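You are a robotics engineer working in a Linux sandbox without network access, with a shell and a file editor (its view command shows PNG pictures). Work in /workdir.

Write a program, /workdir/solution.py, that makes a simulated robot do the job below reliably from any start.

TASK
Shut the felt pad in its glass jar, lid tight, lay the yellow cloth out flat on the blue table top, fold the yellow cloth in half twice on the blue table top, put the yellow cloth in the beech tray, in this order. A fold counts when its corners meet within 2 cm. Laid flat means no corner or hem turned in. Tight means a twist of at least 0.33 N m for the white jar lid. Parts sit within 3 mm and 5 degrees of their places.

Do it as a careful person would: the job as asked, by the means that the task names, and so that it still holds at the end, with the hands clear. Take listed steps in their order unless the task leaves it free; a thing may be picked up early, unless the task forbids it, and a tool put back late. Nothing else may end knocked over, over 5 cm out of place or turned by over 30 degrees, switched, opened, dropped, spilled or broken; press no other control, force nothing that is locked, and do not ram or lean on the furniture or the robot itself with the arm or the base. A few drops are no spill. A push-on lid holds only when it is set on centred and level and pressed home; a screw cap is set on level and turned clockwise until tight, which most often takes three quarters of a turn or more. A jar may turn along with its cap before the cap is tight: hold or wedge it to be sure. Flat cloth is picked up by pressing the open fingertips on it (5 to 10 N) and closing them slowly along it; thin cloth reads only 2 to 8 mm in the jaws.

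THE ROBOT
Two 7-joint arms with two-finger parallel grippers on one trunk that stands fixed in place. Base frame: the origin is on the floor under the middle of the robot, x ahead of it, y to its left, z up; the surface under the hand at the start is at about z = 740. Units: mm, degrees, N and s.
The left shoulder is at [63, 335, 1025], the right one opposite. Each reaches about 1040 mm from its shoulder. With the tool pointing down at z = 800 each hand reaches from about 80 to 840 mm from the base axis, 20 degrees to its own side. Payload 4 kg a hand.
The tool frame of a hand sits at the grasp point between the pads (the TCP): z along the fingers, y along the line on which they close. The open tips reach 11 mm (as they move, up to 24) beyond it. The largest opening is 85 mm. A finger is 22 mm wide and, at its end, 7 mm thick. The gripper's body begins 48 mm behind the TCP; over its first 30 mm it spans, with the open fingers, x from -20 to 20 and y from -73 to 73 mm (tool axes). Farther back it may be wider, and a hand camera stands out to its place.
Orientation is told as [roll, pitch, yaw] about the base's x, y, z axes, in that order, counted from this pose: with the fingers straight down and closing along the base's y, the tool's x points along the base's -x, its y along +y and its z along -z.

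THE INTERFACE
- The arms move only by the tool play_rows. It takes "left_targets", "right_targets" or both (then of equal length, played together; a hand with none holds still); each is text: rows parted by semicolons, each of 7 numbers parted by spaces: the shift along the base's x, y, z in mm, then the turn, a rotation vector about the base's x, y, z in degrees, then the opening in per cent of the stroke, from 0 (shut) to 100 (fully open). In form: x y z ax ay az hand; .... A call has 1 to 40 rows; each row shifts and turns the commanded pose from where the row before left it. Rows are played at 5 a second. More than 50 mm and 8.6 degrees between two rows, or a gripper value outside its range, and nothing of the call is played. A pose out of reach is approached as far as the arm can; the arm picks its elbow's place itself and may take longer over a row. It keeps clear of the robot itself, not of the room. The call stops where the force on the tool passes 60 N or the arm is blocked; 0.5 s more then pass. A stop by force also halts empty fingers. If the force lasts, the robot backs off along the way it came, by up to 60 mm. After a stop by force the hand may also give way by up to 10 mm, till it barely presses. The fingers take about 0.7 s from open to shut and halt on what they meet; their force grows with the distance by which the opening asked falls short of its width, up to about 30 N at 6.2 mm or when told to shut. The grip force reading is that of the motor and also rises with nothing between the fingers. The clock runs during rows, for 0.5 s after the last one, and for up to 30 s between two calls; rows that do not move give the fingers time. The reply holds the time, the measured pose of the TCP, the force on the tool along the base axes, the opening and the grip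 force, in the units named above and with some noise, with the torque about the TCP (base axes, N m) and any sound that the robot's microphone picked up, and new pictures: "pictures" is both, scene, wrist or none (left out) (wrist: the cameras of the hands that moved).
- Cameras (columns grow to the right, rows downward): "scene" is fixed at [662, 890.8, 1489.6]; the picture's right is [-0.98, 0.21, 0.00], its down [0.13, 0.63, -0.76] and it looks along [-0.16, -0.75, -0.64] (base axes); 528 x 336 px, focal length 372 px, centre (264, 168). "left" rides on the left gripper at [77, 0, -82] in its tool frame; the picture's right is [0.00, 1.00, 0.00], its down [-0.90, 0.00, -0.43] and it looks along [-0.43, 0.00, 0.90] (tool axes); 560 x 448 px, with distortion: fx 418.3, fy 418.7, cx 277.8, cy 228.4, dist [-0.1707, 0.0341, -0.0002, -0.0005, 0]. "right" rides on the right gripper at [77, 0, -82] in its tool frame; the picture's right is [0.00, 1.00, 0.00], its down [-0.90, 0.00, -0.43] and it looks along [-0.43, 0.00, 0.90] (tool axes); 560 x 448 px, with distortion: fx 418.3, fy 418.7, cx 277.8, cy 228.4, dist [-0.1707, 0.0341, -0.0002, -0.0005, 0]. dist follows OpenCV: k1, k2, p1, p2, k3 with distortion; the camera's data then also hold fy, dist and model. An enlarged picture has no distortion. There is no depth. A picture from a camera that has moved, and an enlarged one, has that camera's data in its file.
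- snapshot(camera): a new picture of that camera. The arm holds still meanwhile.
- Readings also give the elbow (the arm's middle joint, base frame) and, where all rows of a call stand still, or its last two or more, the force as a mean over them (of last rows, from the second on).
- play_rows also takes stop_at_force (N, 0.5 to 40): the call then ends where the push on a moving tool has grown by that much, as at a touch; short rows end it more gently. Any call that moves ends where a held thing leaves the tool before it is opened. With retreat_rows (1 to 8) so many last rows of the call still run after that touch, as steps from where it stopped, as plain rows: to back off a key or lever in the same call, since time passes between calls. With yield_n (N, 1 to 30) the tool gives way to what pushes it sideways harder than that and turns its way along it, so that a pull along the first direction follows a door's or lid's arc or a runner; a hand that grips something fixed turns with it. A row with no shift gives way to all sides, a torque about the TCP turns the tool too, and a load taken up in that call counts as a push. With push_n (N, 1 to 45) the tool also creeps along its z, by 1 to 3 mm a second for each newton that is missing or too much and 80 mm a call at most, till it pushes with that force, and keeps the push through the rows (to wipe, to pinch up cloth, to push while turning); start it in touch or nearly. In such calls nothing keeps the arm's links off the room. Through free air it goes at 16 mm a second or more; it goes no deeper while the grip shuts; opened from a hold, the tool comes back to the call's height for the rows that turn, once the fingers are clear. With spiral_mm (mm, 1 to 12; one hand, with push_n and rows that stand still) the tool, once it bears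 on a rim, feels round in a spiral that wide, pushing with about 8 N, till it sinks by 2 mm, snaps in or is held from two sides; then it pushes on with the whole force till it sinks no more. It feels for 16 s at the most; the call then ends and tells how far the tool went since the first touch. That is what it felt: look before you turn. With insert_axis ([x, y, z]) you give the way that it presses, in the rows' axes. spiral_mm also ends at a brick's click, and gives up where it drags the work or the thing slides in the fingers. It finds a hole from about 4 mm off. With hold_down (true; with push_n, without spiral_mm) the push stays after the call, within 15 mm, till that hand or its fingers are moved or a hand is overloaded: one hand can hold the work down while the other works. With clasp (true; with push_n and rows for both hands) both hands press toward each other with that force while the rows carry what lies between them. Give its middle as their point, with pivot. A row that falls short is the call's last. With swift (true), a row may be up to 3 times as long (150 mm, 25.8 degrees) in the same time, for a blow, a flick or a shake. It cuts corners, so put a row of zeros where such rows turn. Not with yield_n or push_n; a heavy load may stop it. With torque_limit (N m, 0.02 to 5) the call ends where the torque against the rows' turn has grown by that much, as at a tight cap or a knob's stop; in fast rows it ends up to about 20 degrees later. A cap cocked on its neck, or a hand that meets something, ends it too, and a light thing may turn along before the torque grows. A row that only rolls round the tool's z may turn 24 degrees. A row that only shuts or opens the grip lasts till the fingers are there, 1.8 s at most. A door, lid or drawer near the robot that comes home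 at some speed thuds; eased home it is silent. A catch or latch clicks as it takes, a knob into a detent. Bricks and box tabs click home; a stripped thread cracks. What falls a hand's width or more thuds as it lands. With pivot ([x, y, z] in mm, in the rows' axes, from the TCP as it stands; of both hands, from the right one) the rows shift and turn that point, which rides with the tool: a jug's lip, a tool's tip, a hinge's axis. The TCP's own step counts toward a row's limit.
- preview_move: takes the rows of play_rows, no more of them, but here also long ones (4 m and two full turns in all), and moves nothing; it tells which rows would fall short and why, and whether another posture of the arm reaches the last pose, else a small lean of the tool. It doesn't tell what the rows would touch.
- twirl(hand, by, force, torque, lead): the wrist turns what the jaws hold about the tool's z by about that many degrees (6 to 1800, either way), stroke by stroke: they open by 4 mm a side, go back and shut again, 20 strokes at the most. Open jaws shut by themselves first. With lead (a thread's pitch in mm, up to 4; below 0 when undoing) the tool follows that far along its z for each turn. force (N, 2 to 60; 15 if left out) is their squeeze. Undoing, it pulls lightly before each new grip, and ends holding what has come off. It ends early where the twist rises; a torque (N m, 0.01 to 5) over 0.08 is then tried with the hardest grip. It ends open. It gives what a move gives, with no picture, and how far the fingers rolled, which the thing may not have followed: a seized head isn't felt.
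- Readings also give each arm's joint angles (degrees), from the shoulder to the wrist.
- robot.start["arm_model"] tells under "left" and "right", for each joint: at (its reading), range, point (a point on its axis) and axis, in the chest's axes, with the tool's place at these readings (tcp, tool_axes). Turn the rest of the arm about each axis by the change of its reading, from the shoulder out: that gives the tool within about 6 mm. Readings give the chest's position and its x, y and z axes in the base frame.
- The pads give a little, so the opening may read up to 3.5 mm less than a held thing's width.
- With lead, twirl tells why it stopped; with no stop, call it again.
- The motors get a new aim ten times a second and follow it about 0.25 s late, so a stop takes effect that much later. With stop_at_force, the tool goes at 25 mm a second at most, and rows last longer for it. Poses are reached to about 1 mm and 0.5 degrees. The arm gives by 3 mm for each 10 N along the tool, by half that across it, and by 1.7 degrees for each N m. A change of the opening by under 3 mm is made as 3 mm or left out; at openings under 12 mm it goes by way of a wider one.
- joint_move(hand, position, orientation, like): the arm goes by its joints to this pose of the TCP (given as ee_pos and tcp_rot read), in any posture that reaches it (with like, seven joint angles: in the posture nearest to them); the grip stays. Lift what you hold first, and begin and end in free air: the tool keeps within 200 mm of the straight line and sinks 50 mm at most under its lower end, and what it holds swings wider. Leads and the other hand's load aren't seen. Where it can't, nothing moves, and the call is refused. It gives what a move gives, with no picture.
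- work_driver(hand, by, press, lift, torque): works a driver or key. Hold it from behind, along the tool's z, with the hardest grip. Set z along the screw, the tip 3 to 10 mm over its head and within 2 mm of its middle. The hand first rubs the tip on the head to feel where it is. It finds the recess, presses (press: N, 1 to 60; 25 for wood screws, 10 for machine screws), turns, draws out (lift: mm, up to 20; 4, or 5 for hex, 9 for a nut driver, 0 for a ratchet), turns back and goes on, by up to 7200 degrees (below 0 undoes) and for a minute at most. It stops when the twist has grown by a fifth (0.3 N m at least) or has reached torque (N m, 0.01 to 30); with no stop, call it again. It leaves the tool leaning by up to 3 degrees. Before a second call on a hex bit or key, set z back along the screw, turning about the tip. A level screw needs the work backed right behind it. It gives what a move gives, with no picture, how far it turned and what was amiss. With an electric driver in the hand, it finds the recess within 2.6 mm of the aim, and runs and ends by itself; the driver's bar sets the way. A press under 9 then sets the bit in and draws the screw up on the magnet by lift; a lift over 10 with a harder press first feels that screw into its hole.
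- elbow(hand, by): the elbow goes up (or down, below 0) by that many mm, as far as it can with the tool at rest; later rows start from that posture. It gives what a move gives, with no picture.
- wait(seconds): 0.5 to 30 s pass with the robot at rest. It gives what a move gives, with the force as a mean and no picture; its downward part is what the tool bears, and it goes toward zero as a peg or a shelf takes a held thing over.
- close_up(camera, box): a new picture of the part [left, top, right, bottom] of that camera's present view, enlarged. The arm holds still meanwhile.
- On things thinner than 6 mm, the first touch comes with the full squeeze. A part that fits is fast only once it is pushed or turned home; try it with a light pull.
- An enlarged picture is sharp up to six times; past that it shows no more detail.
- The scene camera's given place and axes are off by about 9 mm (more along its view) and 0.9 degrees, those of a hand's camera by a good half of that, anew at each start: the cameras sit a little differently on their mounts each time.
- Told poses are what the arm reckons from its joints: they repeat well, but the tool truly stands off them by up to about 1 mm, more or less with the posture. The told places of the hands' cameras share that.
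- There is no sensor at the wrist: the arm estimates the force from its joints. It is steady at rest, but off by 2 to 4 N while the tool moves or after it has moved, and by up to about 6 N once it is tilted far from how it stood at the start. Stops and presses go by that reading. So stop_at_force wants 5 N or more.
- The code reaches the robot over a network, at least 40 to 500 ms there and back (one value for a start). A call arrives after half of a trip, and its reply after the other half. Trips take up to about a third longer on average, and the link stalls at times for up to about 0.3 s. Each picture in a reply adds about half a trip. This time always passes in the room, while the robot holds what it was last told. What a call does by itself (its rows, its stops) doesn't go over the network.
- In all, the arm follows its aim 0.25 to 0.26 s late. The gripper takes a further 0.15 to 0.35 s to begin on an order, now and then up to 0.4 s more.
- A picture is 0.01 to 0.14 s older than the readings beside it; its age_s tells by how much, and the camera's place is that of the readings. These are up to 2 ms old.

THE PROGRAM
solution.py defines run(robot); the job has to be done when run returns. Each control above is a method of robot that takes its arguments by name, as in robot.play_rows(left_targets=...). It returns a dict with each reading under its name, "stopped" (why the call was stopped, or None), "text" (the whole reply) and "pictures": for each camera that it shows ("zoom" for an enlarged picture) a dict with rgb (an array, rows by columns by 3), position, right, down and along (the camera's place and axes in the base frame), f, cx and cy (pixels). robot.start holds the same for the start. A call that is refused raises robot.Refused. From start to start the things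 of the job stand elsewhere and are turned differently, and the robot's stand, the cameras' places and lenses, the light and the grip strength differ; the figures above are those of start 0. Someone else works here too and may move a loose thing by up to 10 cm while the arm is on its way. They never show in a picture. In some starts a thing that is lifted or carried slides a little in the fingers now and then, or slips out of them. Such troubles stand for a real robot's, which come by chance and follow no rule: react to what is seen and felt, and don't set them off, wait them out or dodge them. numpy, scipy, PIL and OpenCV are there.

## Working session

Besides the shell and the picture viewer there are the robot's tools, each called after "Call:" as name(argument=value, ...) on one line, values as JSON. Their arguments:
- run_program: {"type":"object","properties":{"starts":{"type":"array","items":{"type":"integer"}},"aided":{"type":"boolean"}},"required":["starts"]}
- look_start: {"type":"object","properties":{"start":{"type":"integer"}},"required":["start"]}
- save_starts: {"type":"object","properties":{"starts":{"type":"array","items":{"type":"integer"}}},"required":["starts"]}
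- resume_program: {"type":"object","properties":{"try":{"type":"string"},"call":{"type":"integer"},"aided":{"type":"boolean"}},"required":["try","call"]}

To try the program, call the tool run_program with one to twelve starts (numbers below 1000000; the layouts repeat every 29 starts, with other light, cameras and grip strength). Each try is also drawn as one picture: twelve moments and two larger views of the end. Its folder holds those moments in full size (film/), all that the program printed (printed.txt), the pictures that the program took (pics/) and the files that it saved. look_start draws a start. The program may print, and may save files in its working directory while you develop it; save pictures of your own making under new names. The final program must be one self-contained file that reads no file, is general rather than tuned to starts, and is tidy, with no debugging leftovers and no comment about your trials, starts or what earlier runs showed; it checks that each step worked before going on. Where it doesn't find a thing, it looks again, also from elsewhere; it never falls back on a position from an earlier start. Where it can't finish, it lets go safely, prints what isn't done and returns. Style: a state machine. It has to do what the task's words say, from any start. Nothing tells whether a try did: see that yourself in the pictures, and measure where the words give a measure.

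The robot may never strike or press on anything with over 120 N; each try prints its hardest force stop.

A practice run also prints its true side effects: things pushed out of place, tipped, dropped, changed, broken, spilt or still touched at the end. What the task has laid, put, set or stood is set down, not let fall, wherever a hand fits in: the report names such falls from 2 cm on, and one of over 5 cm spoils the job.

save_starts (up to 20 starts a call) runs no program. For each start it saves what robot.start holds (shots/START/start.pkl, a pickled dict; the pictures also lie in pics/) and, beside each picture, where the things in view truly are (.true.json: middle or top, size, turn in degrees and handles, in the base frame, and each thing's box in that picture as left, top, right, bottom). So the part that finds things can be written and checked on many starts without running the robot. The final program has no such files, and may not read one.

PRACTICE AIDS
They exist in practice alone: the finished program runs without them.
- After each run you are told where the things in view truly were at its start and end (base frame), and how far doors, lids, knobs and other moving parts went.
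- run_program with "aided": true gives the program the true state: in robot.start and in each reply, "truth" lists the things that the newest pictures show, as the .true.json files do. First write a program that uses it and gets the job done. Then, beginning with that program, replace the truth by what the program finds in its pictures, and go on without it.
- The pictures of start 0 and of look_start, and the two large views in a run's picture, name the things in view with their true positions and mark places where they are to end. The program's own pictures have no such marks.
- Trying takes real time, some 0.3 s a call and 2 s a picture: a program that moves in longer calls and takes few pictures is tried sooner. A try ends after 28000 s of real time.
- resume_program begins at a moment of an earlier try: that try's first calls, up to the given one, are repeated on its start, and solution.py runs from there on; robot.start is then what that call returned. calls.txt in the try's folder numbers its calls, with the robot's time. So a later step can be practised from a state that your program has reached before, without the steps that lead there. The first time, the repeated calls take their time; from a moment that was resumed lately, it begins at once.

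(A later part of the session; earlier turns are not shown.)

```bash
cd /workdir && python tools/sum.py 048 | cut -c1-260; cat tools/b.sh; cat tools/sum.py | head -60
```

```text
048 71 <search 17> <pad 70> <lid 95> <tighte 165> <park 232> <flatte 253> 0.21 [185S t29 w90] >268 0.51 [288S t49 w-90] >327 0.96 [332S t-10 w90] >344 0.99 [351S t-1 w-90] >351 1.00 [345S t-2 w90] >348 0.94 [240S t2 w90] >246 LOST 0.86 [326S t84 w-90] >334 1.0
048 72 <search 17> <pad 74> <lid 102> <tighte 169> <park 237> <flatte 259> 0.26 [161S t34 w-90] !flatten: the fingers caught no cloth! 0.26 [126 t81 w90] 0.61 [294S t-8 w-90] >347 0.94 [323S t3 w-180] LOST >353 0.38 [242S t-15 w90] >257 0.96 [352S t3 w-90] >36
048 73 <search 14> <pad 82> <lid 110> <tighte 157> <park 220> <flatte 239> 0.19 [96S t8 w0] >236 0.48 [261 t5 w0] 0.44 [266 t8 w0] 0.42 [233S t45 w-180] >276 0.90 [337S t-101 w-180] >348 1.00 [331S t1 w0] >340 1.01 [264S t-4 w-180] >270 0.81 [0 t89 w0] 0.54 [1
048 75 <search 17> <pad 76> <lid 107> <tighte 158> <park 227> <flatte 248> 0.22 [152S t13 w90] >231 0.65 [278 t-12 w-90] 0.75 [328S t88 w90] >340 0.82 [352S t-1 w-90] >356 1.01F [257S t-0 w90] >265 1.01F [351S t0 w-90] >357 1.02F [344S t-0 w90] >348 1.00 [354S
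048 76 <search 16> <pad 67> <lid 94> <tighte 164> <park 221> <flatte 241> 0.28 [203S t64 w90] >342 0.46 [326S t33 w-90] >343 0.99F [321S t-1 w90] >332 1.00F [258S t3 w-90] >265 0.81 [336S t-1 w90] !flatten: the fingers caught no cloth! 0.81 [341S t1 w90] !flat
048 77 <search 16> <pad 64> !pad: the pad can't be gripped where it is! <search 79> <pad 88> <lid 130> <tighte 178> <park 240> <flatte 258> 0.21 [135S t67 w90] >191 0.66 [328S t2 w-90] >358 0.99 [340S t-1 w90] >353 1.00F [355S t1 w-90] >358 0.94 [256S t-1 w-90
048 78 <search 16> <pad 68> <lid 96> <tighte 160> <park 226> <flatte 249> 0.23 [133S t61 w90] >180 0.54 [276 t97 w90] 0.72 [328S t20 w-90] >338 0.96 SW1 0.95 [242S t2 w-90] >251 0.95 SW1 0.95 [334S t2 w-90] >335 0.95 SW2x 0.96 [333S t-88 w90] >340 0.95 [334S t
048 79 <search 17> <pad 98> <lid 128> <tighte 195> <park 266> <flatte 291> 0.21 [139S t43 w90] >178 0.60 [134 t100 w90] 0.62 [293 t86 w90] 0.86 [314S t-1 w-90] >321 0.91 [239S t88 w90] >251 1.00F [236S t2 w-90] >233 0.99F [325S t1 w90] >336 1.01F [322S t-0 w-9
048 81 <search 15> <pad 66> <lid 90> <tighte 158> <park 221> <flatte 240> 0.23 [118S t18 w90] >148 0.60 [315S t83 w90] >331 1.01F [346S t1 w-90] >353 0.94 [352S t0 w-90] >359 1.02F [338S t-1 w90] >337 0.91 [260S t-1 w-90] >265 0.95 [354S t-0 w-90] >358 0.94 [3
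048 83 <search 17> <pad 70> <lid 129> <tighte 202> <park 270> <flatte 289> 0.20 [124S t41 w90] >164 0.43 [150 t102 w90] 0.59 [318S t-12 w-90] >335 1.02F [327S t1 w90] >341 1.01F [334S t1 w-90] >339 1.01 [355S t-91 w90] >351 0.93 [353S t-1 w-90] >358 1.01F [346
048 84 <search 16> <pad 65> <lid 91> <tighte 144> <park 208> <flatte 227> 0.28 [102S t10 w90] !flatten: stopped in row 5 (left hand): the arm was blocked (! 0.21 [140S t10 w90] >185 0.28 [165S t7 w-90] >314 0.58 [276 t60 w90] 0.71 [325S t-88 w90] >322 0.95 [32
048 85 <search 16> <pad 72> <lid 96> <tighte 153> <park 212> <flatte 233> 0.24 [138S t-47 w-180] >266 0.42 [280S t47 w90] >360 0.70 [235S t-75 w-90] >243 0.95 [315S t2 w90] >339 1.00F [322S t-0 w-90] >329 0.95 [337S t0 w-90] >336 0.95 [335S t-0 w-90] >336 0.95
#!/bin/bash
# build: b.sh [extra files...]
cd /workdir/src; cat [a-h]_*.py "$@" > ../solution.py; cd ..; python -m py_compile solution.py && python -m pyflakes solution.py 2>/dev/null | grep -v "imported but\|redefinition" | head; wc -l solution.py; date
import sys,glob,re,pickle,numpy as np
from scipy.spatial.distance import pdist
# compact story of the cloth part of each run
for d in sorted(sum([glob.glob(f'/workdir/runs/{a}*' if 'start' not in a else f'/workdir/runs/{a}') for a in sys.argv[1:]],[]),key=lambda d:int(d.split('start')[1])):
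    out=[]; state=''
    for l in open(d+'/log.txt'):
        if l.startswith('STATE'):
            s=l.split()[1]
            if s!=state and s not in('begin','calibrate','stand_jar'): out.append(f"<{s[:6]} {float(l.split()[3][2:]):.0f}>")
            state=s
        elif 'LOOK' in l:
            m=re.search(r'share ([\d.]+).*flat (\w+).*miss (\S+)',l); t=re.search(r'q (\[\[.*\]\])',l)
            o=f"{float(m[1]):.2f}"+('F' if m[2]=='True' else '')
            if t and state!='flatten':
                q=np.array(eval(t[1]),float); D=np.sort(pdist(q))
                o+=f"(est {m[3]} true {D[0]:.0f},{D[1]:.0f})" if state=='second_fold' else f"(est {m[3]} true max {D[-1]:.0f})"
            out.append(o)
        elif 'PLAN' in l:
            m=re.search(r'fold (\w+) span (\d+)->([\d.]+) cost (\d+) turn (\S+) way (\S+)',l)
            out.append(f"[{'FOLD ' if m[1]=='True' else ''}{m[2]}{'S' if float(m[3]) else ''} t{m[5]} w{m[6]}]")
        elif 'STOW' in l: out.append('[STOW '+' '.join(re.findall(r"'(right|left)'",l))+' '+' '.join(re.findall(r"', (-?\d+)",l))+']')
        elif 'VERDICT' in l: out.append('=='+l.split()[-1]+'==')
        elif 'SWEEP' in l: out.append('SW'+l.split()[1])
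        elif 'VARIANT' in l: out.append('{'+l.split()[1]+'}')
        elif 'STRETCH' in l: out.append('>'+l.split()[-1])
        elif 'PREVIEW' in l: out[-1:]=[out[-1]+'x'] if out else []
        elif 'PULL' in l: out.append('PULL' if 'True' in l else 'nopull')
        elif l.startswith('PRINT'): out.append('!'+l[6:].strip()[:60]+'!')
        elif 'left the tool' in l and out[-1]!='LOST': out.append('LOST')
        elif l.startswith('Traceback'): out.append('EXC')
    print(d.split('/')[-1][:3],d.split('start')[1],' '.join(out))
```

```bash
cd /workdir && for s in 71 79; do echo == $s; awk '/STATE second_fold/{f=1} f' runs/048_start$s/log.txt | grep "now\|LOOK\|PLAN" | cut -c1-230; done; for d in runs/04[358]_*; do if grep -q "STATE tug" $d/log.txt; then echo $d; awk '/STATE second_fold/{f=1} f' $d/log.txt | grep "LOOK\|PLAN\|pinch<lay" | head -8| cut -c1-230; fi; done
```

```text
== 71
  LOOK share 0.509 whole True flat False sides [356. 187. 358. 188.] miss 3 TRUE open 0.52 top 746.0 q [[497, -99, 741], [495, 255, 741], [493, 262, 743], [493, -94, 741]] sides [354, 7, 356, 6] diag 361,349
  PLAN fold True span 165->0.0 cost 120 turn 45 way 45 edge [-164  -20] l[-164   17] cl-0 tilt0 r[-165 -147] cl-0 tilt24
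   now hung open 0.09 top 991.0 q [[458, 157, 778], [429, 156, 818], [423, 157, 821], [441, 154, 817]] sides [49, 6, 18, 42] diag 55,12
   now grazed open 0.12 top 910.0 q [[510, 101, 741], [522, 54, 742], [521, 55, 743], [540, 35, 746]] sides [48, 1, 27, 72] diag 47,26
   now glide open 0.24 top 796.0 q [[565, 59, 741], [569, 11, 741], [563, 14, 742], [580, -6, 743]] sides [48, 6, 26, 66] diag 45,20
  LOOK share 0.272 whole True flat False sides [177. 172. 210. 184.] miss 22 TRUE open 0.28 top 769.0 q [[574, 52, 741], [577, 5, 741], [573, 4, 742], [588, -12, 742]] sides [47, 4, 21, 65] diag 48,20
== 79
  LOOK share 0.504 whole True flat False sides [353. 186. 357. 187.] miss 3 TRUE open 0.52 top 746.0 q [[404, 320, 746], [403, -33, 743], [405, -37, 741], [403, 322, 744]] sides [353, 4, 359, 3] diag 357,355
  PLAN fold True span 165->0.0 cost 61 turn -1 way 0 edge [-185   62] l[-188   75] cl1 tilt0 r[-187  -89] cl1 tilt8
   now hung open 0.06 top 983.0 q [[464, 330, 818], [476, 320, 806], [494, 316, 775], [464, 332, 813]] sides [19, 36, 50, 5] diag 54,18
   now grazed open 0.11 top 905.0 q [[460, 197, 743], [465, 187, 741], [489, 238, 741], [461, 198, 741]] sides [11, 56, 48, 2] diag 50,11
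   now glide open 0.25 top 798.0 q [[461, 140, 747], [464, 134, 741], [494, 178, 741], [462, 142, 746]] sides [9, 53, 48, 2] diag 50,9
  LOOK share 0.270 whole True flat False sides [179. 198. 181. 184.] miss 13 TRUE open 0.28 top 760.0 q [[460, 124, 747], [463, 120, 741], [493, 163, 741], [461, 126, 746]] sides [7, 52, 49, 2] diag 51,8
runs/045_start78
  LOOK share 0.507 whole True flat False sides [375. 178. 378. 178.] miss 5 TRUE open 0.52 top 750.0 q [[351, -110, 741], [350, -104, 743], [344, 271, 743], [347, 268, 741]] sides [6, 375, 4, 378] diag 381,372
  PLAN fold True span 156->0.0 cost 55 turn 22 way 22 edge [-225  -18] l[-126   14] cl1 tilt0 r[-125 -141] cl1 tilt8
[178] 455.8s 12r pinch<lay_down {'push_n': 8.0} |l [515.9  93.6 765.7] h1 l[0 0] F[ 0.8 -0.3  7.7] Mz-0.05 gap 4.3/4
[179] 457.3s 4r pinch<lay_down  |l [514.6  93.4 766.1] h1 l[0 0] F[ 1.7 -0.8  0.7] Mz0.02 gap 1.7/38
[180] 459.4s 7r pinch<lay_down  |l [514.7  93.5 816.4] h1 l[0 0] F[ 0.3  0.  -1.6] Mz-0.15 gap 1.7/38 |r [367.3  91.7 774.3] h-179 l[8 0] F[ 2.4 -1.5  0.4] Mz0.03 gap 60.5/0
[181] 462.1s 6r pinch<lay_down  |r [366.9  91.9 774.5] h-179 l[8 0] F[ 2.5 -1.5  0.8] Mz-0.01 gap 4.1/38
  LOOK share 0.269 whole True flat False sides [177. 169. 212. 187.] miss 34 TRUE open 0.28 top 766.0 q [[381, 133, 741], [441, 110, 753], [412, 153, 745], [418, 160, 744]] sides [65, 52, 9, 45] diag 37,55
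  LOOK share 0.271 whole True flat False sides [170. 167. 212. 192.] miss 34 TRUE open 0.28 top 774.0 q [[435, 56, 741], [487, 33, 749], [469, 72, 753], [474, 82, 752]] sides [57, 43, 11, 48] diag 39,50
runs/045_start82
  LOOK share 0.501 whole True flat False sides [371. 176. 377. 171.] miss 4 TRUE open 0.5 top 765.0 q [[510, 272, 745], [524, 290, 741], [225, 520, 741], [223, 511, 741]] sides [23, 377, 9, 373] diag 377,373
  PLAN fold True span 151->0.0 cost 142 turn 16 way 22 edge [-272  -56] l[-170  -50] cl6 tilt0 r[-154 -201] cl6 tilt32
[183] 454.1s 12r pinch<lay_down {'push_n': 8.0} |l [462.3 522.6 765.8] h51 l[0 0] F[-0.6 -1.2  8.2] Mz0.01 gap 3.7/5
[184] 455.4s 4r pinch<lay_down  |l [462.1 521.9 767.3] h51 l[0 0] F[ 0.5 -1.1 -0.3] Mz0.0 gap 3.1/5
[185] 457.4s 7r pinch<lay_down  |l [461.2 522.1 817.3] h51 l[0 0] F[-0.3 -0.7  0.4] Mz-0.08 gap 3.1/5 |r [365.5 402.7 775.1] h51 l[20 25] F[-1.1 -0.4 -2.1] Mz0.16 gap 60.1/0
[186] 460.4s 6r pinch<lay_down  |r [365.6 402.7 775.4] h51 l[20 25] F[-1.3  0.1 -1.5] Mz0.18 gap 3.7/39
  LOOK share 0.286 whole True flat False sides [184. 189. 177. 205.] miss 32 TRUE open 0.29 top 765.0 q [[419, 432, 741], [405, 511, 741], [372, 482, 741], [376, 479, 741]] sides [80, 43, 5, 63] diag 68,43
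  LOOK share 0.280 whole True flat False sides [181. 189. 177. 202.] miss 28 TRUE open 0.28 top 765.0 q [[512, 409, 741], [497, 486, 741], [472, 456, 741], [477, 452, 743]] sides [78, 39, 6, 55] diag 61,39
runs/048_start71
  LOOK share 0.509 whole True flat False sides [356. 187. 358. 188.] miss 3 TRUE open 0.52 top 746.0 q [[497, -99, 741], [495, 255, 741], [493, 262, 743], [493, -94, 741]] sides [354, 7, 356, 6] diag 361,349
  PLAN fold True span 165->0.0 cost 120 turn 45 way 45 edge [-164  -20] l[-164   17] cl-0 tilt0 r[-165 -147] cl-0 tilt24
[429] 946.0s 8r pinch<lay_down {'push_n': 8.0} |l [673.4  87.5 765.9] h-0 l[0 0] F[ 2.4 -2.   8. ] Mz-0.05 gap 12.4/4
[430] 948.7s 7r pinch<lay_down  |l [671.2  87.8 765.8] h-0 l[0 0] F[ 0.6 -2.2  2. ] Mz-0.03 gap 3.2/29
[431] 950.9s 7r pinch<lay_down  |l [670.7  88.3 814.1] h-0 l[0 0] F[ 1.1 -1.3 -0.2] Mz-0.11 gap 3.2/30 |r [507.3  88.5 775. ] h0 l[24  0] F[0.8 0.6 2.5] Mz-0.02 gap 59.9/0
[432] 963.2s 6r pinch<lay_down  |r [507.7  89.  775.2] h-0 l[24  0] F[0.4 0.4 2.3] Mz0.05 gap 4.0/11
  LOOK share 0.272 whole True flat False sides [177. 172. 210. 184.] miss 22 TRUE open 0.28 top 769.0 q [[574, 52, 741], [577, 5, 741], [573, 4, 742], [588, -12, 742]] sides [47, 4, 21, 65] diag 48,20
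runs/048_start79
  LOOK share 0.504 whole True flat False sides [353. 186. 357. 187.] miss 3 TRUE open 0.52 top 746.0 q [[404, 320, 746], [403, -33, 743], [405, -37, 741], [403, 322, 744]] sides [353, 4, 359, 3] diag 357,355
  PLAN fold True span 165->0.0 cost 61 turn -1 way 0 edge [-185   62] l[-188   75] cl1 tilt0 r[-187  -89] cl1 tilt8
[369] 929.2s 8r pinch<lay_down {'push_n': 8.0} |l [579.5 147.  766.6] h1 l[0 0] F[-1.1 -2.1  7.8] Mz-0.09 gap 13.2/2
[370] 936.3s 7r pinch<lay_down  |l [578.1 146.9 767.8] h1 l[0 0] F[-0.4 -2.9  0.9] Mz-0.15 gap 4.5/5
[371] 938.6s 7r pinch<lay_down  |l [577.7 147.4 818.3] h1 l[0 0] F[-0.8 -2.8  0.9] Mz-0.25 gap 4.5/5 |r [420.8 145.6 773.3] h-179 l[8 1] F[-0.4 -0.9  1.5] Mz-0.04 gap 60.0/0
[372] 946.9s 6r pinch<lay_down  |r [421.1 145.5 773.7] h-179 l[8 0] F[-0.1 -1.   1.8] Mz-0.06 gap 8.5/20
  LOOK share 0.270 whole True flat False sides [179. 198. 181. 184.] miss 13 TRUE open 0.28 top 760.0 q [[460, 124, 747], [463, 120, 741], [493, 163, 741], [461, 126, 746]] sides [7, 52, 49, 2] diag 51,8
```

```bash
cd /workdir/src && for f in exp1 exp2 exp3 exp6 exp7 exp8 exp9 explib explib4; do echo "#### $f"; cat $f.py | cut -c1-200; done | head -330
```

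```text
#### exp1
def look(A,T,side,xy,tag,height=560):
    a=azimuth(side,xy); cam=at(xy-ray(a)*60,TOP+height)
    for tilt in (32,38,44,50):
        P=Pose(cam,a,ray(a)*tilt); P=P.shifted(-P.axes@np.array([77,0,-82.]))
        if T.allows(side,P): break
    A.go({side:[Step(P,gap=0)]},pictures='both')
    return tcloth(A.robot,tag)
def pinch_pose(T,side,xy,close,w):
    best=None
    for h in (bearing(close)+90,bearing(close)-90):
        t=ray(h) if ray(h)@ray(azimuth(side,xy))>0 else -ray(h)
        P=T.reach(side,at(xy,TOP+26),h,t,most=45)
        if P is None: continue
        z=P.axes[:,2]; tl=np.radians(norm(P.lean))
        P=replace(P,p=at(xy,TOP+2+11*np.sin(tl))-z*tip_length(w))
        cost=norm(P.lean)+abs(wrap(h-azimuth(side,xy)))*0.1
        if T.allows(side,P) and (best is None or cost<best[0]): best=(cost,P)
def pinch(A,T,spots,w,push=7):
    # spots: side -> (centre xy, inward dir)
    P={}
    for s,(xy,d) in spots.items():
        for k in (0,20,-20,45,-45,70,-70,90):
            dd=ray(bearing(d)+k); P[s]=pinch_pose(T,s,xy,dd,w)
            if P[s]: spots[s]=(xy,dd); break
    if len(P)==2 and room_between(P)<5: 
        for s in P:
            pinch(A,T,{s:spots[s]},w); p=A.pose(s); 
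            if s=='left':
                A.go({s:[Step(p.raised(40)),Step(T.reach(s,p.p+at(-T.u*110,60),p.heading))]})
        return
    A.go({s:[Step(P[s].raised(90),gap=w),Step(P[s].raised(25))] for s in P})
    A.play({s:[Step(P[s].raised(3),speed=60)] for s in P},stop_at_force=8)
    A.play({s:[Step(rows=3)] for s in P},push_n=push)
    A.play({s:[Step(A.pose(s).shifted(at(spots[s][1]*w/2,0)),gap=0,rows=int(w//6),ramp=True),Step(rows=2)] for s in P},push_n=push,pictures='wrist')
def release(A,T,sides,outs,w,press,extra=0):
    if press:
        A.play({s:[Step(rows=4)] for s in sides},push_n=press)
        A.play({s:[Step(A.pose(s).shifted(at(outs[s]*w/2,0)),gap=w,rows=5,ramp=True),Step(A.pose(s).shifted(at(outs[s]*(w/2+extra),0)),rows=3)] for s in sides},push_n=press)
    else: A.play({s:[Step(gap=w,rows=3)] for s in sides})
    A.play({s:[Step(A.pose(s).raised(70))] for s in sides},pictures='wrist')
def flat_pose(T,s,xy,z,h):
    t=ray(h) if ray(h)@ray(azimuth(s,xy))>0 else -ray(h)
    P=T.reach(s,at(xy,z),h,t) or T.reach(s,at(xy,z),h)
    if P is None: raise Trouble(f'no pose {s} {xy} {z}')
    return P
def run(robot):
    robot=Spy(robot); A=Arms(robot)
    for k,v in json.load(open('/workdir/tools/layouts.json'))[str(START%29)].items(): robot.truth.setdefault(k,v)
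    T=true_table(robot); V=bearing(T.v)
    i=STARTS.index(START); w=(30,40)[i%2]; inset=(8,14,-2)[i//2%3]; press=(4,0)[i//6]
    log('PARAM',w,inset,press)
    for s in SIDES: A.swing(s,rest_pose(s))
    tr=robot.truth['beech tray']; tu=T.local(tr['centre'])[0]-130*(abs(ray(tr['yaw'])@T.u)+abs(left_of(ray(tr['yaw']))@T.u))
    uc=tu-200; log('uc',uc)
    slots=[-180,-90,0,90]
    things={n:np.array(robot.truth[n]['centre'][:2]) for n in('glass jar','white jar lid','felt pad')}
    for n,z,g in(('glass jar',790,50),('white jar lid',763,50),('felt pad',768,28)):
        p=things[n]
        if T.local(p)[0]<uc-220: continue
        q=max((T.point(-470,v) for v in slots),key=lambda q:min(norm(q-o) for o in things.values()))
        a=flat_pose(T,'left',p,z,azimuth('left',p)); b=replace(a,p=at(q,z+1),heading=a.heading)
        A.play({'left':[Step(a.raised(100),gap=80),Step(a),Step(gap=g,rows=3),Step(a.raised(100))]})
        A.play({'left':[Step(b.raised(100)),Step(b),Step(gap=80,rows=3),Step(b.raised(100))]}); things[n]=q
    zone=T.point(uc,-50)
    def corners(q,pair):
        a,b=sorted(pair,key=lambda k:T.local(q[k])[0]); out={}
        for s,k,o in(('left',a,b),('right',b,a)):
            n=(2*k-o)%4; e=unit(q[o][:2]-q[k][:2]); f=unit(q[n][:2]-q[k][:2])
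            if abs(e@f)<0.35 and norm(q[o]-q[k])>240:
                f=unit(f-e*(e@f)); out[s]=(q[k][:2]+e*(inset+w/2)+f*9,e)
            else:
                d=unit(q[:,:2].mean(0)-q[k][:2]); out[s]=(q[k][:2]+d*(w/2+8),d)
        return out
    out={'left':-T.u,'right':T.u}
    for it in range(5):
        q,op=look(A,T,'left',zone,f'look{it}')
        if op>0.96: break
        if it==0: pair=max([(k,(k+1)%4) for k in range(4)],key=lambda p:min(norm(q[k,:2]-np.array(robot.truth['yellow cloth']['centre'][:2])) for k in p))
        else: pair=max([(k,(k+1)%4) for k in range(4)],key=lambda p:sum(T.local(q[k])[1] for k in p))
        try:
            pinch(A,T,corners(q,pair),w if it else 45)
            half=150-max(inset,0)-w-(0 if it else 10)
            def both(v,z,half=half,**k): return {s:Step(flat_pose(T,s,T.point(uc,v)+out[s]*half,z,V),**k) for s in SIDES}
            def way(*a): return {s:[x[s] for x in a] for s in SIDES}
            A.play({s:[Step(A.pose(s).raised(60))] for s in SIDES})
            A.play(way(both(0,1000,half-15),both(150,1090,half-15),both(150,1090,half-15,rows=3)))
            A.play(way(both(150,1090,half+25,speed=10)),stop_at_force=5,pictures='scene')
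            half=norm(A.pose('left').p-A.pose('right').p)/2-2; log('half',half)
            A.play(way(both(130,1060,half,speed=120),both(-170,790,half,speed=140),both(-195,767,half,speed=60)),pictures='scene')
            release(A,T,SIDES,out,w,4,10)
        except Trouble as e:
            log('TROUBLE',e); A.play({s:[Step(gap=50,rows=3),Step(A.pose(s).raised(50))] for s in SIDES})
        A.play({'right':[Step(rest_pose('right'))],'left':[Step(A.pose('left').raised(80))]})
    else: return
    pair=max([(k,(k+1)%4) for k in range(4)],key=lambda p:sum(T.local(q[k])[1] for k in p))
    sp=corners(q,pair); pinch(A,T,sp,w)
    near=[k for k in range(4) if k not in pair]
    f=unit(q[near,:2].mean(0)-q[list(pair),:2].mean(0)); L=norm(q[near,:2].mean(0)-q[list(pair),:2].mean(0))-18
    P={s:A.pose(s) for s in SIDES}
    A.play({s:[Step(flat_pose(T,s,P[s].p[:2]+f*L*a,z,P[s].heading),speed=120) for a,z in((.1,805),(.4,885),(.6,885),(.92,795),(1,769))] for s in SIDES},pictures='scene')
    release(A,T,SIDES,{s:-sp[s][1] for s in SIDES},w,press)
    A.play({'right':[Step(rest_pose('right'))],'left':[Step(A.pose('left').raised(80))]})
    q,op=look(A,T,'left',zone,'fold1')
STARTS=[0,1,2,5,6,7,14,19,20,21,26,28]
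#### exp2
def look(A,T,side,xy,tag,height=600):
    a=azimuth(side,xy); cam=at(xy-ray(a)*170,TOP+height)
    for tilt in (32,38,44,50):
        P=Pose(cam,a,ray(a)*tilt); P=P.shifted(-P.axes@np.array([77,0,-82.]))
        if T.allows(side,P): break
    A.go({side:[Step(P,gap=85)]},pictures='both')
    return tcloth(A.robot,tag)
def pinch_pose(T,side,xy,close,w):
    best=None
    for h in (bearing(close)+90,bearing(close)-90):
        t=ray(h) if ray(h)@ray(azimuth(side,xy))>0 else -ray(h)
        P=T.reach(side,at(xy,TOP+26),h,t,most=45)
        if P is None: continue
        z=P.axes[:,2]; tl=np.radians(norm(P.lean))
        P=replace(P,p=at(xy,TOP+1+11*np.sin(tl))-z*tip_length(w))
        cost=norm(P.lean)+abs(wrap(h-azimuth(side,xy)))*0.1
        if T.allows(side,P) and (best is None or cost<best[0]): best=(cost,P)
def pinch(A,T,spots,w,push=7):
    P={}
    for s,(xy,d) in spots.items():
        for k in (0,20,-20,45,-45,70,-70,90):
            dd=ray(bearing(d)+k); P[s]=pinch_pose(T,s,xy,dd,w)
            if P[s]: spots[s]=(xy,dd); break
    A.go({s:[Step(P[s].raised(90),gap=w),Step(P[s].raised(15))] for s in P})
    A.play({s:[Step(P[s].raised(2),speed=60)] for s in P},stop_at_force=8)
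    A.play({s:[Step(rows=3)] for s in P},push_n=push)
    A.play({s:[Step(A.pose(s).shifted(at(spots[s][1]*(w-14)/2,tip_length(14)-tip_length(w))),gap=14,rows=6,ramp=True),Step(gap=0,rows=2)] for s in P},push_n=push,pictures='wrist')
    return all(A.gap(s)>1.3 for s in P)
def release(A,T,outs,w,press,extra=0):
    A.play({s:[Step(rows=4)] for s in outs},push_n=press)
    A.play({s:[Step(A.pose(s).shifted(at(outs[s]*w/2,tip_length(w)-24)),gap=w,rows=6,ramp=True),Step(A.pose(s).shifted(at(outs[s]*(w/2+extra),tip_length(w)-24)),rows=2)] for s in outs},push_n=press)
    A.play({s:[Step(A.pose(s).raised(90))] for s in outs},pictures='wrist')
def flat_pose(T,s,xy,z,h):
    t=ray(h) if ray(h)@ray(azimuth(s,xy))>0 else -ray(h)
    P=T.reach(s,at(xy,z),h)
    if P is None: raise Trouble(f'no pose {s} {xy} {z} {h}')
    return P
def park(A): A.play({'right':[Step(rest_pose('right'))],'left':[Step(A.pose('left').raised(100))]})
def run(robot):
    robot=Spy(robot); A=Arms(robot)
    for k,v in json.load(open('/workdir/tools/layouts.json'))[str(START%29)].items(): robot.truth.setdefault(k,v)
    T=true_table(robot); V=bearing(T.v)
    i=(START//29)%12; ang=(0,45,90)[i%3]; w=(50,62)[i//3%2]; inset=(-3,7)[i//6]
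    log('PARAM',ang,w,inset)
    for s in SIDES: A.swing(s,rest_pose(s))
    uc=-135; zone=T.point(uc,-30); out={'left':-T.u,'right':T.u}
    p=np.array(robot.truth['glass jar']['centre'][:2]); a=flat_pose(T,'left',p,790,0); b=replace(a,p=at(T.point(-470,150),791))
    A.play({'left':[Step(a.raised(100),gap=80),Step(a),Step(gap=50,rows=3),Step(a.raised(100)),Step(b.raised(100)),Step(b),Step(gap=80,rows=3),Step(b.raised(100))]})
    def corners(q,pair,ang,w,inset):
        a,b=sorted(pair,key=lambda k:T.local(q[k])[0]); o2={}
        for s,k,o in(('left',a,b),('right',b,a)):
            n=(2*k-o)%4; e=unit(q[o][:2]-q[k][:2]); f=unit(q[n][:2]-q[k][:2]); f=unit(f-e*(e@f)); c=q[k][:2]
            o2[s]={0:(c+e*(inset+w/2)+f*9,e),90:(c+f*(inset+w/2)+e*9,f),45:(c+unit(e+f)*(inset+4+w/2),unit(e+f))}[ang]
        return o2
    def carry(sep,H,*pts):
        return {s:[Step(flat_pose(T,s,T.point(uc,v)+out[s]*sep/2,z,H[s]),speed=sp) for v,z,sp in pts] for s in SIDES}
    def stretch(H,sep0,v):
        A.play({s:[Step(A.pose(s).raised(60))] for s in SIDES})
        A.play(carry(sep0,H,(v,1170,230)))
        A.play(carry(420,H,(v,1170,14)),stop_at_force=5,pictures='scene')
        sep=norm(A.pose('left').p-A.pose('right').p)-3; log('sep',sep); return sep
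    H={s:V for s in SIDES}
    q,op=look(A,T,'left',zone,'look0')
    # first lay, sequential pinches
    for s,k in(('left',2),('right',1)):
        for ww in (45,60,70):
            d=unit(q[:,:2].mean(0)-q[k][:2])
            if pinch(A,T,{s:(q[k][:2]+d*(ww/2+8),d)},ww): break
            A.play({s:[Step(A.pose(s).raised(60))]},pictures='wrist'); q,_=tcloth(robot)
        if s=='left':
            p=A.pose(s); A.go({s:[Step(p.raised(40)),Step(T.reach(s,p.p+at(-T.u*110,60),p.heading))]},pictures='scene'); q,_=tcloth(robot)
    sep=stretch(H,220,190)
    A.play(carry(sep,H,(190,1130,120),(-165,790,150),(-195,767,60)))
    release(A,T,out,50,4,10); park(A)
    for it in range(4):
        q,op=look(A,T,'left',zone,f'look{it+1}')
        fold=op>0.95 and it>0
        away=not fold and it%2==0
        pair=max([(k,(k+1)%4) for k in range(4)],key=lambda p:sum(T.local(q[k])[1] for k in p)*(1 if away else -1))
        sp=corners(q,pair,ang,w,inset)
        if not pinch(A,T,sp,w):
            log('FAILED PINCH'); release(A,T,{s:-sp[s][1] for s in SIDES},w,4); park(A); continue
        H={s:A.pose(s).heading for s in SIDES}; P={s:A.pose(s) for s in SIDES}
        ed=P['right'].p[:2]-P['left'].p[:2]; turn=wrap(bearing(T.u)-bearing(ed)); H={s:H[s]+turn for s in SIDES}
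        outs={s:-ray(bearing(sp[s][1])+turn) for s in SIDES}
        other=[k for k in range(4) if k not in pair]
        f=left_of(unit(ed)); mid=(P['left'].p[:2]+P['right'].p[:2])/2
        L=abs((q[other,:2].mean(0)-mid)@f); e0=abs((q[list(pair),:2].mean(0)-mid)@f); log('L',L,e0,'sep0',norm(ed))
        if fold:
            sep=norm(ed); A.play({s:[Step(A.pose(s).raised(60))] for s in SIDES})
            A.play(carry(sep,H,(-100,1100,230),(-250,1170,200),(-250,960,200),(-80,800,200),(-205+L,785,150)),pictures='scene'); tcloth(robot,'flipped')
            A.play(carry(sep,H,(-205+L*.6,890,150),(-205+L*.4,890,150),(-205+e0+25,795,150),(-205+e0,769,60)),pictures='scene'); tcloth(robot,'folded, held')
            release(A,T,outs,w,4); park(A); look(A,T,'left',zone,'fold1'); return
        sep=stretch(H,norm(ed)-10,-250 if away else 190)
        if away: A.play(carry(sep,H,(-250,960,200),(-80,800,200),(140,790,150),(175-e0,767,60)),pictures='scene')
        else: A.play(carry(sep,H,(190,1130,120),(-175+e0,790,150),(-205+e0,767,60)),pictures='scene')
        release(A,T,outs,w,4,5); park(A)
#### exp3
@guarded
def run(robot):
    A=Arms(robot); T=table_of(robot); w=50; uc=-130; zone=T.point(uc,-100); U=bearing(T.u)
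    near=np.array([292.,-85+32]); far=np.array([450.,-88+32]); d=np.array([0,1.])
    best=None
    for xy in ({'left':near,'right':far},{'left':far,'right':near}):
        a0=bearing(xy['right']-xy['left']); sep=norm(near-far)
        for hl in (0,180):
            for hr in (0,180):
                P=T.pair({'left':touching(xy['left'],hl,w),'right':touching(xy['right'],hr,w)}); rel={'left':hl-a0,'right':hr-a0}
                if not P: continue
                path=[held(T,(near+far)/2*(1-a)+zone*a,a0+wrap(U-a0)*a,sep,1015+130*a,rel) for a in (0,.25,.5,.75,1)]
                if not all(path): continue
                c=sum(norm(p.lean) for q in path+[P] for p in q.values())
                log(a0,hl,hr,c)
                if best is None or c<best[0]: best=(c,P,path,rel,a0)
    c,P,path,rel,a0=best; log(P)
    A.go({s:[Step(P[s].raised(200))] for s in ['right']})
    pinch2(A,T,P,{s:d for s in SIDES},w)
    body=ray(bearing(d)+U-a0); sg=np.sign(body@T.v); log('body',body)
    def carry(*pts):
        Q=[(held(T,T.point(uc,v),U,sep,z,rel,0 if z<750 else None),sp) for v,z,sp in pts]; log([q[0] is not None for q in Q])
        return {s:[Step(q[s],speed=sp) for q,sp in Q] for s in SIDES}
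    A.play({s:[Step(A.pose(s).raised(60))]+[Step(q[s]) for q in path] for s in SIDES},pictures='scene')
    e0=57; L=372-e0
    if sg>0:
        A.play(carry((-250,1150,200),(-250,980,200),(-80,800,200),(-195+L,785,150)),pictures='scene'); q,_=tcloth(robot,'flipped'); v0=np.sort(T.local(q)[:,1])[:2].mean()
    else:
        A.play(carry((170,1130,200),(-160,790,150)),pictures='scene'); q,_=tcloth(robot,'flipped'); v0=np.sort(T.local(q)[:,1])[2:].mean()
    A.play(carry((v0+sg*L*.6,890,150),(v0+sg*L*.4,890,150)),pictures='both')
    A.play(carry((v0+sg*(e0+25),795,150),(v0+sg*e0,749,60)),pictures='both'); tcloth(robot,'folded, held')
    release(A,T,{s:-body for s in SIDES},w,4); park(A); q,_=look(A,T,'left',zone,'fold2')
#### exp6

STOP = lambda name, clock: name == 'flatten' or name == 'stow' and not P.get('stow') and (JOB.cloth.look(TOP + 7.) and True)
P = dict(run='028_start3', n=174)
KK = [0]
def PEEKAT(c, tag):
    A = c.arms; v = View(SPY.snapshot(camera='scene')['pictures']['scene'])
    px = np.ravel(v.pixels(np.mean([A.pose(s).p for s in SIDES if A.asked[s] < 70], 0) - 40 * UP))
    r = SPY.close_up(camera='scene', box=[int(x) for x in (px[0] - 60, px[1] - 48, px[0] + 60, px[1] + 48)])['pictures']['zoom']['rgb']
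    cv2.imwrite(f'my_{KK[0]:02d}_{tag}.png', r[:, :, ::-1]); KK[0] += 1
    if tag == 'pinched':
        for s in SIDES:
            if A.asked[s] < 1: cv2.imwrite(f'my_{KK[0]:02d}_{s}.png', SPY.close_up(camera=s, box=[140, 170, 420, 410])['pictures']['zoom']['rgb'][:, :, ::-1]); KK[0] += 1
    log('   now', tag, *[f"{s[0]} {A.gap(s)}/{A.reply[s + '_grasp_force']:.0f}" for s in SIDES], tcloth())
hook(ClothWork, 'follow', lambda r, c, *a: PEEKAT(c, 'follow'))
def main(robot):
    global JOB
    JOB, state = load_state(robot, P['run'], P['n'])
    globals().update(P.get('set', {}))
    JOB.run(state)
#### exp7

def shot(A, tag):
    r = SPY.close_up(camera='scene', box=BOX)['pictures']['zoom']['rgb']
    cv2.imwrite(f'my_{tag}.png', r[:, :, ::-1])
    log('   now', tag, *[f"{s[0]} {A.gap(s)}/{A.reply[s + '_grasp_force']:.0f}" for s in SIDES], tcloth())
def probe(c, plan):
    global BOX
    A = c.arms; holds = plan.carry.holds
    v = View(SPY.snapshot(camera='scene')['pictures']['scene']); px = np.ravel(v.pixels(at(plan.carry.middle, TOP + 100.)))
    BOX = [int(x) for x in (px[0] - 70, px[1] - 60, px[0] + 70, px[1] + 60)]
    c.pinch(plan); shot(A, 0)
    for k, dz in enumerate((15., 100., 100.)):
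        A.play({s: [Step(A.pose(s).raised(dz), speed=100.), Step(rows=2)] for s in holds}); shot(A, 1 + k)
    A.call('wait', seconds=2.); shot(A, 4)
    raise Enough()
ClothWork.lay_down = probe
#### exp8

STOP = lambda name, clock: False
def main(robot):
    job, state = load_state(robot, '028_start3', 174); A = job.cell.arms; cell = job.cell; s = 'right'; o = 'left'; k = [0]
    def shot(tag):
        r = SPY.close_up(camera=s, box=[150, 150, 410, 390])['pictures']['zoom']['rgb']
        cv2.imwrite(f'my_{k[0]:02d}_{tag}.png', r[:, :, ::-1]); k[0] += 1
        log('   now', tag, *[f"{A.gap(s)}/{A.reply[s + '_grasp_force']:.0f} z {A.pose(s).p[2]:.1f}" for s in SIDES], tcloth())
    W = P['w']; tilt = P['tilt']
    pose = Pose(at((538. + P['inset'], 29.), TOP + 1.), 180., (tilt, 0.)).carrying([11. * np.sign(tilt), 0, tip_length(W)])
    far = Pose(at((722. - 14., 29.), TOP + 1.), 0., (0., 0.)).carrying([0., 0, tip_length(50.)])
    cell.travel({s: pose.raised(70.), o: far.raised(70.)}, 50.)
    A.go({s: [Step(pose.raised(12.), W, speed=150.)], o: [Step(far.raised(12.), speed=150.)]}, tolerance=12.)
    A.play({h: [Step(rows=9)] for h in SIDES}, push_n=8., insert_axis=DOWN)
    A.play({h: [Step(gap=14., rows=3, ramp=True), Step(gap=0., rows=2)] for h in SIDES}, push_n=8., insert_axis=DOWN); shot('pinched')
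    low = A.pose(s)
    A.play({h: [Step(A.pose(h).raised(P['up']), speed=60.), Step(rows=2)] for h in SIDES}); shot('up')
    A.play({s: [Step(gap=P['open'], rows=3, ramp=True), Step(rows=2)]}); shot('open')
    A.play({s: [Step(low.raised(P['hover']), speed=60.), Step(rows=2)]}); shot('down')
    A.play({s: [Step(gap=25., rows=2, ramp=True), Step(rows=1)]}); shot('half')
    A.play({s: [Step(gap=0., rows=2, ramp=True), Step(rows=2)]}); shot('shut')
    for z in (840., 890.):
        A.play({s: [Step(A.pose(s).raised(z - A.pose(s).p[2]), speed=100.), Step(rows=2)] for s in SIDES}); shot(f'up{z:.0f}')
P = dict(w=26., tilt=24., inset=11., up=55., open=60., hover=22.)
#### exp9

STOP = lambda name, clock: False
def main(robot):
    job, state = load_state(robot, '040_start3', N); A = job.cell.arms; cell = job.cell; s = 'right'; k = [0]
    def shot(tag):
        r = SPY.close_up(camera=s, box=[140, 170, 420, 410])['pictures']['zoom']['rgb']
        cv2.imwrite(f'my_{k[0]:02d}_{tag}.png', r[:, :, ::-1]); k[0] += 1
        log('   now', tag, f"{A.gap(s)}/{A.reply[s + '_grasp_force']:.0f} z {A.pose(s).p[2]:.1f} F {A.force(s)}", tcloth())
    o = job.cloth.look(TOP + 7.); c = o.corners(); j = min(range(4), key=lambda k: side_corners(c, k)[0].inward @ job.cloth.crease)
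    e = side_corners(c, j); mid = (e[0].point + e[1].point) / 2; cl = e[0].inward; h = bearing(cl) + 90.
    if abs(wrap(h - azimuth(s, mid))) > 150: h -= 180.
    inner = at(mid + cl * P['deep'], TOP + 7.)
    def pose(gap, slant):
        q = Pose(inner, h, cl * slant); y = np.sign(q.axes[:2, 1] @ cl)
        return q.carrying([0, y * gap / 2, tip_length(gap)])
    p0 = pose(P['w'], P['s0'])
    cell.travel({s: p0.raised(70.)}, P['w'])
    A.go({s: [Step(p0.raised(12.), speed=150.)]}, tolerance=12.)
    A.play({s: [Step(rows=9)]}, push_n=6., insert_axis=DOWN); shot('pressed')
    d = A.pose(s).p - p0.p
    for g, sl in P['marks']:
        A.play({s: [Step(pose(g, sl).shifted(d), g, rows=3, ramp=True)]}, push_n=6., insert_axis=DOWN); shot(f'g{g:.0f}')
        d = A.pose(s).p - pose(g, sl).p
    A.play({s: [Step(gap=0., rows=3)]}, push_n=6., insert_axis=DOWN); shot('g0')
    for dz in (30., 70., 100.):
        A.play({s: [Step(A.pose(s).shifted(at(-cl * 20, dz)), speed=100.), Step(rows=2)]}); shot(f'up{dz:.0f}')
P = dict(w=55., s0=7., deep=40., marks=[(38., 11.), (26., 16.), (16., 24.)])
#### explib
def look(A,T,side,xy,tag,height=600):
```

```bash
cd /workdir && ls runs/03[4-9]_start3/my_* runs/040_start3/my_* | tr '\n' ' ' | sed 's#runs/##g' | fold -w 220; cat tools/mont.py; for r in 030 033 034 040; do echo $r; grep "now\|LOOK\|PLAN" runs/${r}_start3/log.txt | cut -c1-220; done
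```

```text
034_start3/my_0.png 034_start3/my_1.png 034_start3/my_2.png 034_start3/my_3.png 034_start3/my_4.png 035_start3/my_00_pressed.png 035_start3/my_01_g30.png 035_start3/my_02_g14.png 035_start3/my_03_g0.png 035_start3/my_04_
up10.png 035_start3/my_05_up40.png 035_start3/my_06_up60.png 035_start3/my_07_up100.png 036_start3/my_00_far.png 036_start3/my_01_farup.png 036_start3/my_02_pressed.png 036_start3/my_03_g30.png 036_start3/my_04_g14.png 0
36_start3/my_05_g0.png 036_start3/my_06_up800.png 036_start3/my_07_up990.png 037_start3/my_0_w50_t0_i11_p22_r6.png 037_start3/my_1_w50_t24_i11_p22_r6.png 037_start3/my_2_w80_t0_i11_p8_r8.png 037_start3/my_3_w50_t0_i11_p3
_r6.png 037_start3/my_4_w50_t0_i11_p8_r1.png 037_start3/my_5_w50_t0_i40_p8_r6.png 037_start3/my_6_w50_t0_i11_p38_r6.png 037_start3/my_7_w30_t0_i11_p8_r4.png 038_start3/my_00_pinched.png 038_start3/my_01_up.png 038_start3
/my_02_open.png 038_start3/my_03_down.png 038_start3/my_04_half.png 038_start3/my_05_shut.png 038_start3/my_06_up830.png 038_start3/my_07_up990.png 039_start3/my_00_pinched.png 039_start3/my_01_up.png 039_start3/my_02_op
en.png 039_start3/my_03_down.png 039_start3/my_04_half.png 039_start3/my_05_shut.png 039_start3/my_06_up840.png 039_start3/my_07_up890.png 040_start3/my_00_tent.png 040_start3/my_01_shut.png 040_start3/my_02_follow.png 0
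40_start3/my_03_follow.png 040_start3/my_04_follow.png 040_start3/my_05_follow.png 040_start3/my_06_follow.png 040_start3/my_07_follow.png 040_start3/my_08_follow.png 040_start3/my_09_follow.png import sys, cv2, numpy as np, os
# usage: mont.py out cols width files...
out,cols,w=sys.argv[1],int(sys.argv[2]),int(sys.argv[3]); ims=[]
for f in sys.argv[4:]:
    im=cv2.imread(f); h=int(w*0.8); s=min(w/im.shape[1],h/im.shape[0])
    im=cv2.resize(im,None,fx=s,fy=s,interpolation=cv2.INTER_AREA if s<1 else cv2.INTER_CUBIC)
    c=np.zeros((h,w,3),np.uint8); c[:im.shape[0],:im.shape[1]]=im[:h,:w]
    cv2.putText(c,os.path.basename(f)[:-4],(3,14),0,0.5,(0,0,255),1); ims.append(c)
while len(ims)%cols: ims.append(ims[0]*0)
cv2.imwrite(out,np.vstack([np.hstack(ims[i:i+cols]) for i in range(0,len(ims),cols)]))
030
  LOOK share 0.506 whole True flat False sides [354. 187. 359. 187.] miss 7 TRUE open 0.51 top 748.0 q [[537, 209, 743], [538, -149, 743], [541, -152, 741], [538, 204, 741]] sides [358, 4, 356, 5] diag 361,353
  PLAN fold True span 150->0.0 cost 44 turn 90 way 90 edge [-115 -151] l[-165   13] cl-0 tilt8 r[-165 -136] cl-0 tilt32
  LOOK share 0.302 whole True flat False sides [155. 186. 231. 214.] miss 70 TRUE open 0.31 top 775.0 q [[561, -135, 741], [547, -89, 741], [487, 51, 741], [481, 17, 742]] sides [48, 152, 34, 171] diag 200,124
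033
  LOOK share 0.506 whole True flat False sides [354. 187. 359. 187.] miss 7 TRUE open 0.51 top 748.0 q [[537, 209, 743], [538, -149, 743], [541, -152, 741], [538, 204, 741]] sides [358, 4, 356, 5] diag 361,353
  PLAN fold True span 165->0.0 cost 39 turn 90 way 90 edge [-115 -151] l[-165   13] cl-0 tilt8 r[-165 -151] cl-0 tilt24
   now 0 l 5.2/3 r 5.6/5 open 0.45 top 765.0 q [[542, 190, 743], [532, -124, 743], [534, -127, 741], [544, 187, 741]] sides [314, 4, 314, 4] diag 317,311
   now 1 l 4.0/0 r 3.6/1 open 0.46 top 773.0 q [[536, 189, 743], [535, -128, 743], [537, -130, 741], [540, 187, 741]] sides [317, 3, 317, 4] diag 319,315
   now 2 l 4.0/0 r 3.6/0 open 0.29 top 869.0 q [[534, 124, 743], [540, -70, 743], [542, -70, 741], [539, 121, 741]] sides [194, 2, 191, 6] diag 194,191
      ! stopped in row 7 (left hand): the held thing left the tool; the commanded pose is now the measured one
   now 3 l 3.6/0 r 3.6/0 open 0.11 top 972.0 q [[468, 24, 809], [485, 22, 802], [570, -22, 745], [591, 89, 742]] sides [18, 111, 113, 154] diag 128,139
   now 4 l 3.6/0 r 3.6/0 open 0.11 top 971.0 q [[469, 20, 809], [485, 18, 802], [570, -22, 744], [591, 89, 742]] sides [17, 110, 112, 155] diag 127,140
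034
  LOOK share 0.506 whole True flat False sides [354. 187. 359. 187.] miss 7 TRUE open 0.51 top 748.0 q [[537, 209, 743], [538, -149, 743], [541, -152, 741], [538, 204, 741]] sides [358, 4, 356, 5] diag 361,353
  PLAN fold True span 165->0.0 cost 39 turn 90 way 90 edge [-115 -151] l[-165   13] cl-0 tilt8 r[-165 -151] cl-0 tilt24
   now 0 l 6.4/8 r 4.0/24 open 0.45 top 768.0 q [[539, 187, 743], [532, -125, 743], [534, -127, 741], [543, 187, 741]] sides [312, 3, 314, 4] diag 314,312
   now 1 l 2.9/25 r 2.3/25 open 0.45 top 776.0 q [[532, 187, 743], [534, -127, 743], [536, -130, 741], [537, 188, 741]] sides [314, 4, 318, 5] diag 317,315
   now 2 l 2.9/24 r 2.3/25 open 0.28 top 872.0 q [[530, 116, 743], [536, -56, 742], [540, -53, 741], [536, 116, 741]] sides [172, 5, 169, 6] diag 169,172
   now 3 l 2.9/25 r 2.3/25 open 0.1 top 972.0 q [[536, 34, 794], [540, 27, 796], [638, 39, 741], [630, 73, 741]] sides [8, 113, 34, 114] diag 115,115
   now 4 l 2.9/25 r 2.3/25 open 0.11 top 972.0 q [[535, 37, 794], [540, 27, 796], [638, 39, 741], [630, 73, 741]] sides [11, 113, 34, 114] diag 115,115
040
  LOOK share 0.506 whole True flat False sides [354. 186. 359. 187.] miss 7 TRUE open 0.51 top 748.0 q [[537, 209, 743], [538, -149, 743], [541, -152, 741], [538, 204, 741]] sides [358, 4, 356, 5] diag 361,353
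  PLAN fold True span 165->0.0 cost 39 turn 90 way 90 edge [-115 -151] l[-165   14] cl-0 tilt8 r[-166 -150] cl-0 tilt24
   now tent l 3.2/2 r 60.1/0 open 0.46 top 808.0 q [[565, 203, 743], [567, -139, 743], [570, -142, 741], [566, 198, 741]] sides [342, 4, 340, 5] diag 345,337
   now shut l 3.2/3 r 4.0/24 open 0.44 top 808.0 q [[562, 194, 743], [559, -126, 743], [563, -129, 741], [564, 191, 741]] sides [320, 5, 320, 4] diag 323,317
   now follow l 2.3/25 r 4.0/25 open 0.07 top 989.0 q [[583, -81, 809], [612, -95, 816], [593, -93, 804], [589, -79, 802]] sides [32, 22, 14, 9] diag 16,31
   now follow l 2.3/25 r 4.0/25 open 0.07 top 989.0 q [[447, -101, 809], [487, -107, 819], [468, -108, 806], [457, -96, 803]] sides [41, 23, 16, 12] diag 22,35
   now follow l 2.3/24 r 4.0/24 open 0.23 top 800.0 q [[532, -112, 745], [546, -112, 741], [533, -111, 744], [530, -103, 745]] sides [14, 13, 8, 9] diag 1,18
   now follow l 2.3/25 r 4.0/25 open 0.24 top 774.0 q [[544, -113, 745], [560, -113, 741], [547, -113, 744], [543, -105, 744]] sides [16, 13, 8, 8] diag 3,19
  LOOK share 0.255 whole True flat False sides [184. 178. 189. 179.] miss 3 TRUE open 0.26 top 757.0 q [[547, -117, 745], [563, -117, 741], [549, -117, 744], [545, -108, 744]] sides [16, 14, 9, 9] diag 2,20
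  PLAN fold False span 0->0.0 cost 77 turn -9 way 82 edge [305 -55] r[-116   -4] cl-88 tilt16
   now follow l 85.2/0 r 12.7/23 open 0.11 top 973.0 q [[585, -202, 796], [622, -212, 774], [589, -148, 741], [582, -147, 742]] sides [44, 79, 7, 77] diag 77,82
   now follow l 85.2/0 r 12.7/23 open 0.15 top 980.0 q [[537, -440, 803], [562, -458, 781], [538, -285, 741], [543, -325, 742]] sides [37, 179, 40, 130] diag 166,139
   now follow l 85.2/0 r 12.7/23 open 0.26 top 812.0 q [[626, -448, 768], [608, -485, 766], [560, -287, 769], [538, -303, 765]] sides [41, 203, 27, 169] diag 174,195
   now follow l 85.2/0 r 12.7/23 open 0.27 top 806.0 q [[643, -449, 759], [610, -474, 747], [590, -265, 763], [573, -314, 751]] sides [43, 210, 53, 152] diag 191,164
  LOOK share 0.280 whole True flat False sides [300. 144. 260. 121.] miss 113 TRUE open 0.29 top 806.0 q [[650, -457, 759], [618, -482, 747], [597, -262, 757], [577, -318, 753]] sides [42, 221, 59, 157] diag 202,169
```

```bash
cd /workdir && python tools/mont.py out/m.png 4 400 runs/040_start3/my_0[0-5]*.png runs/039_start3/my_0[0-5]*.png
```

```text
(no output)
```

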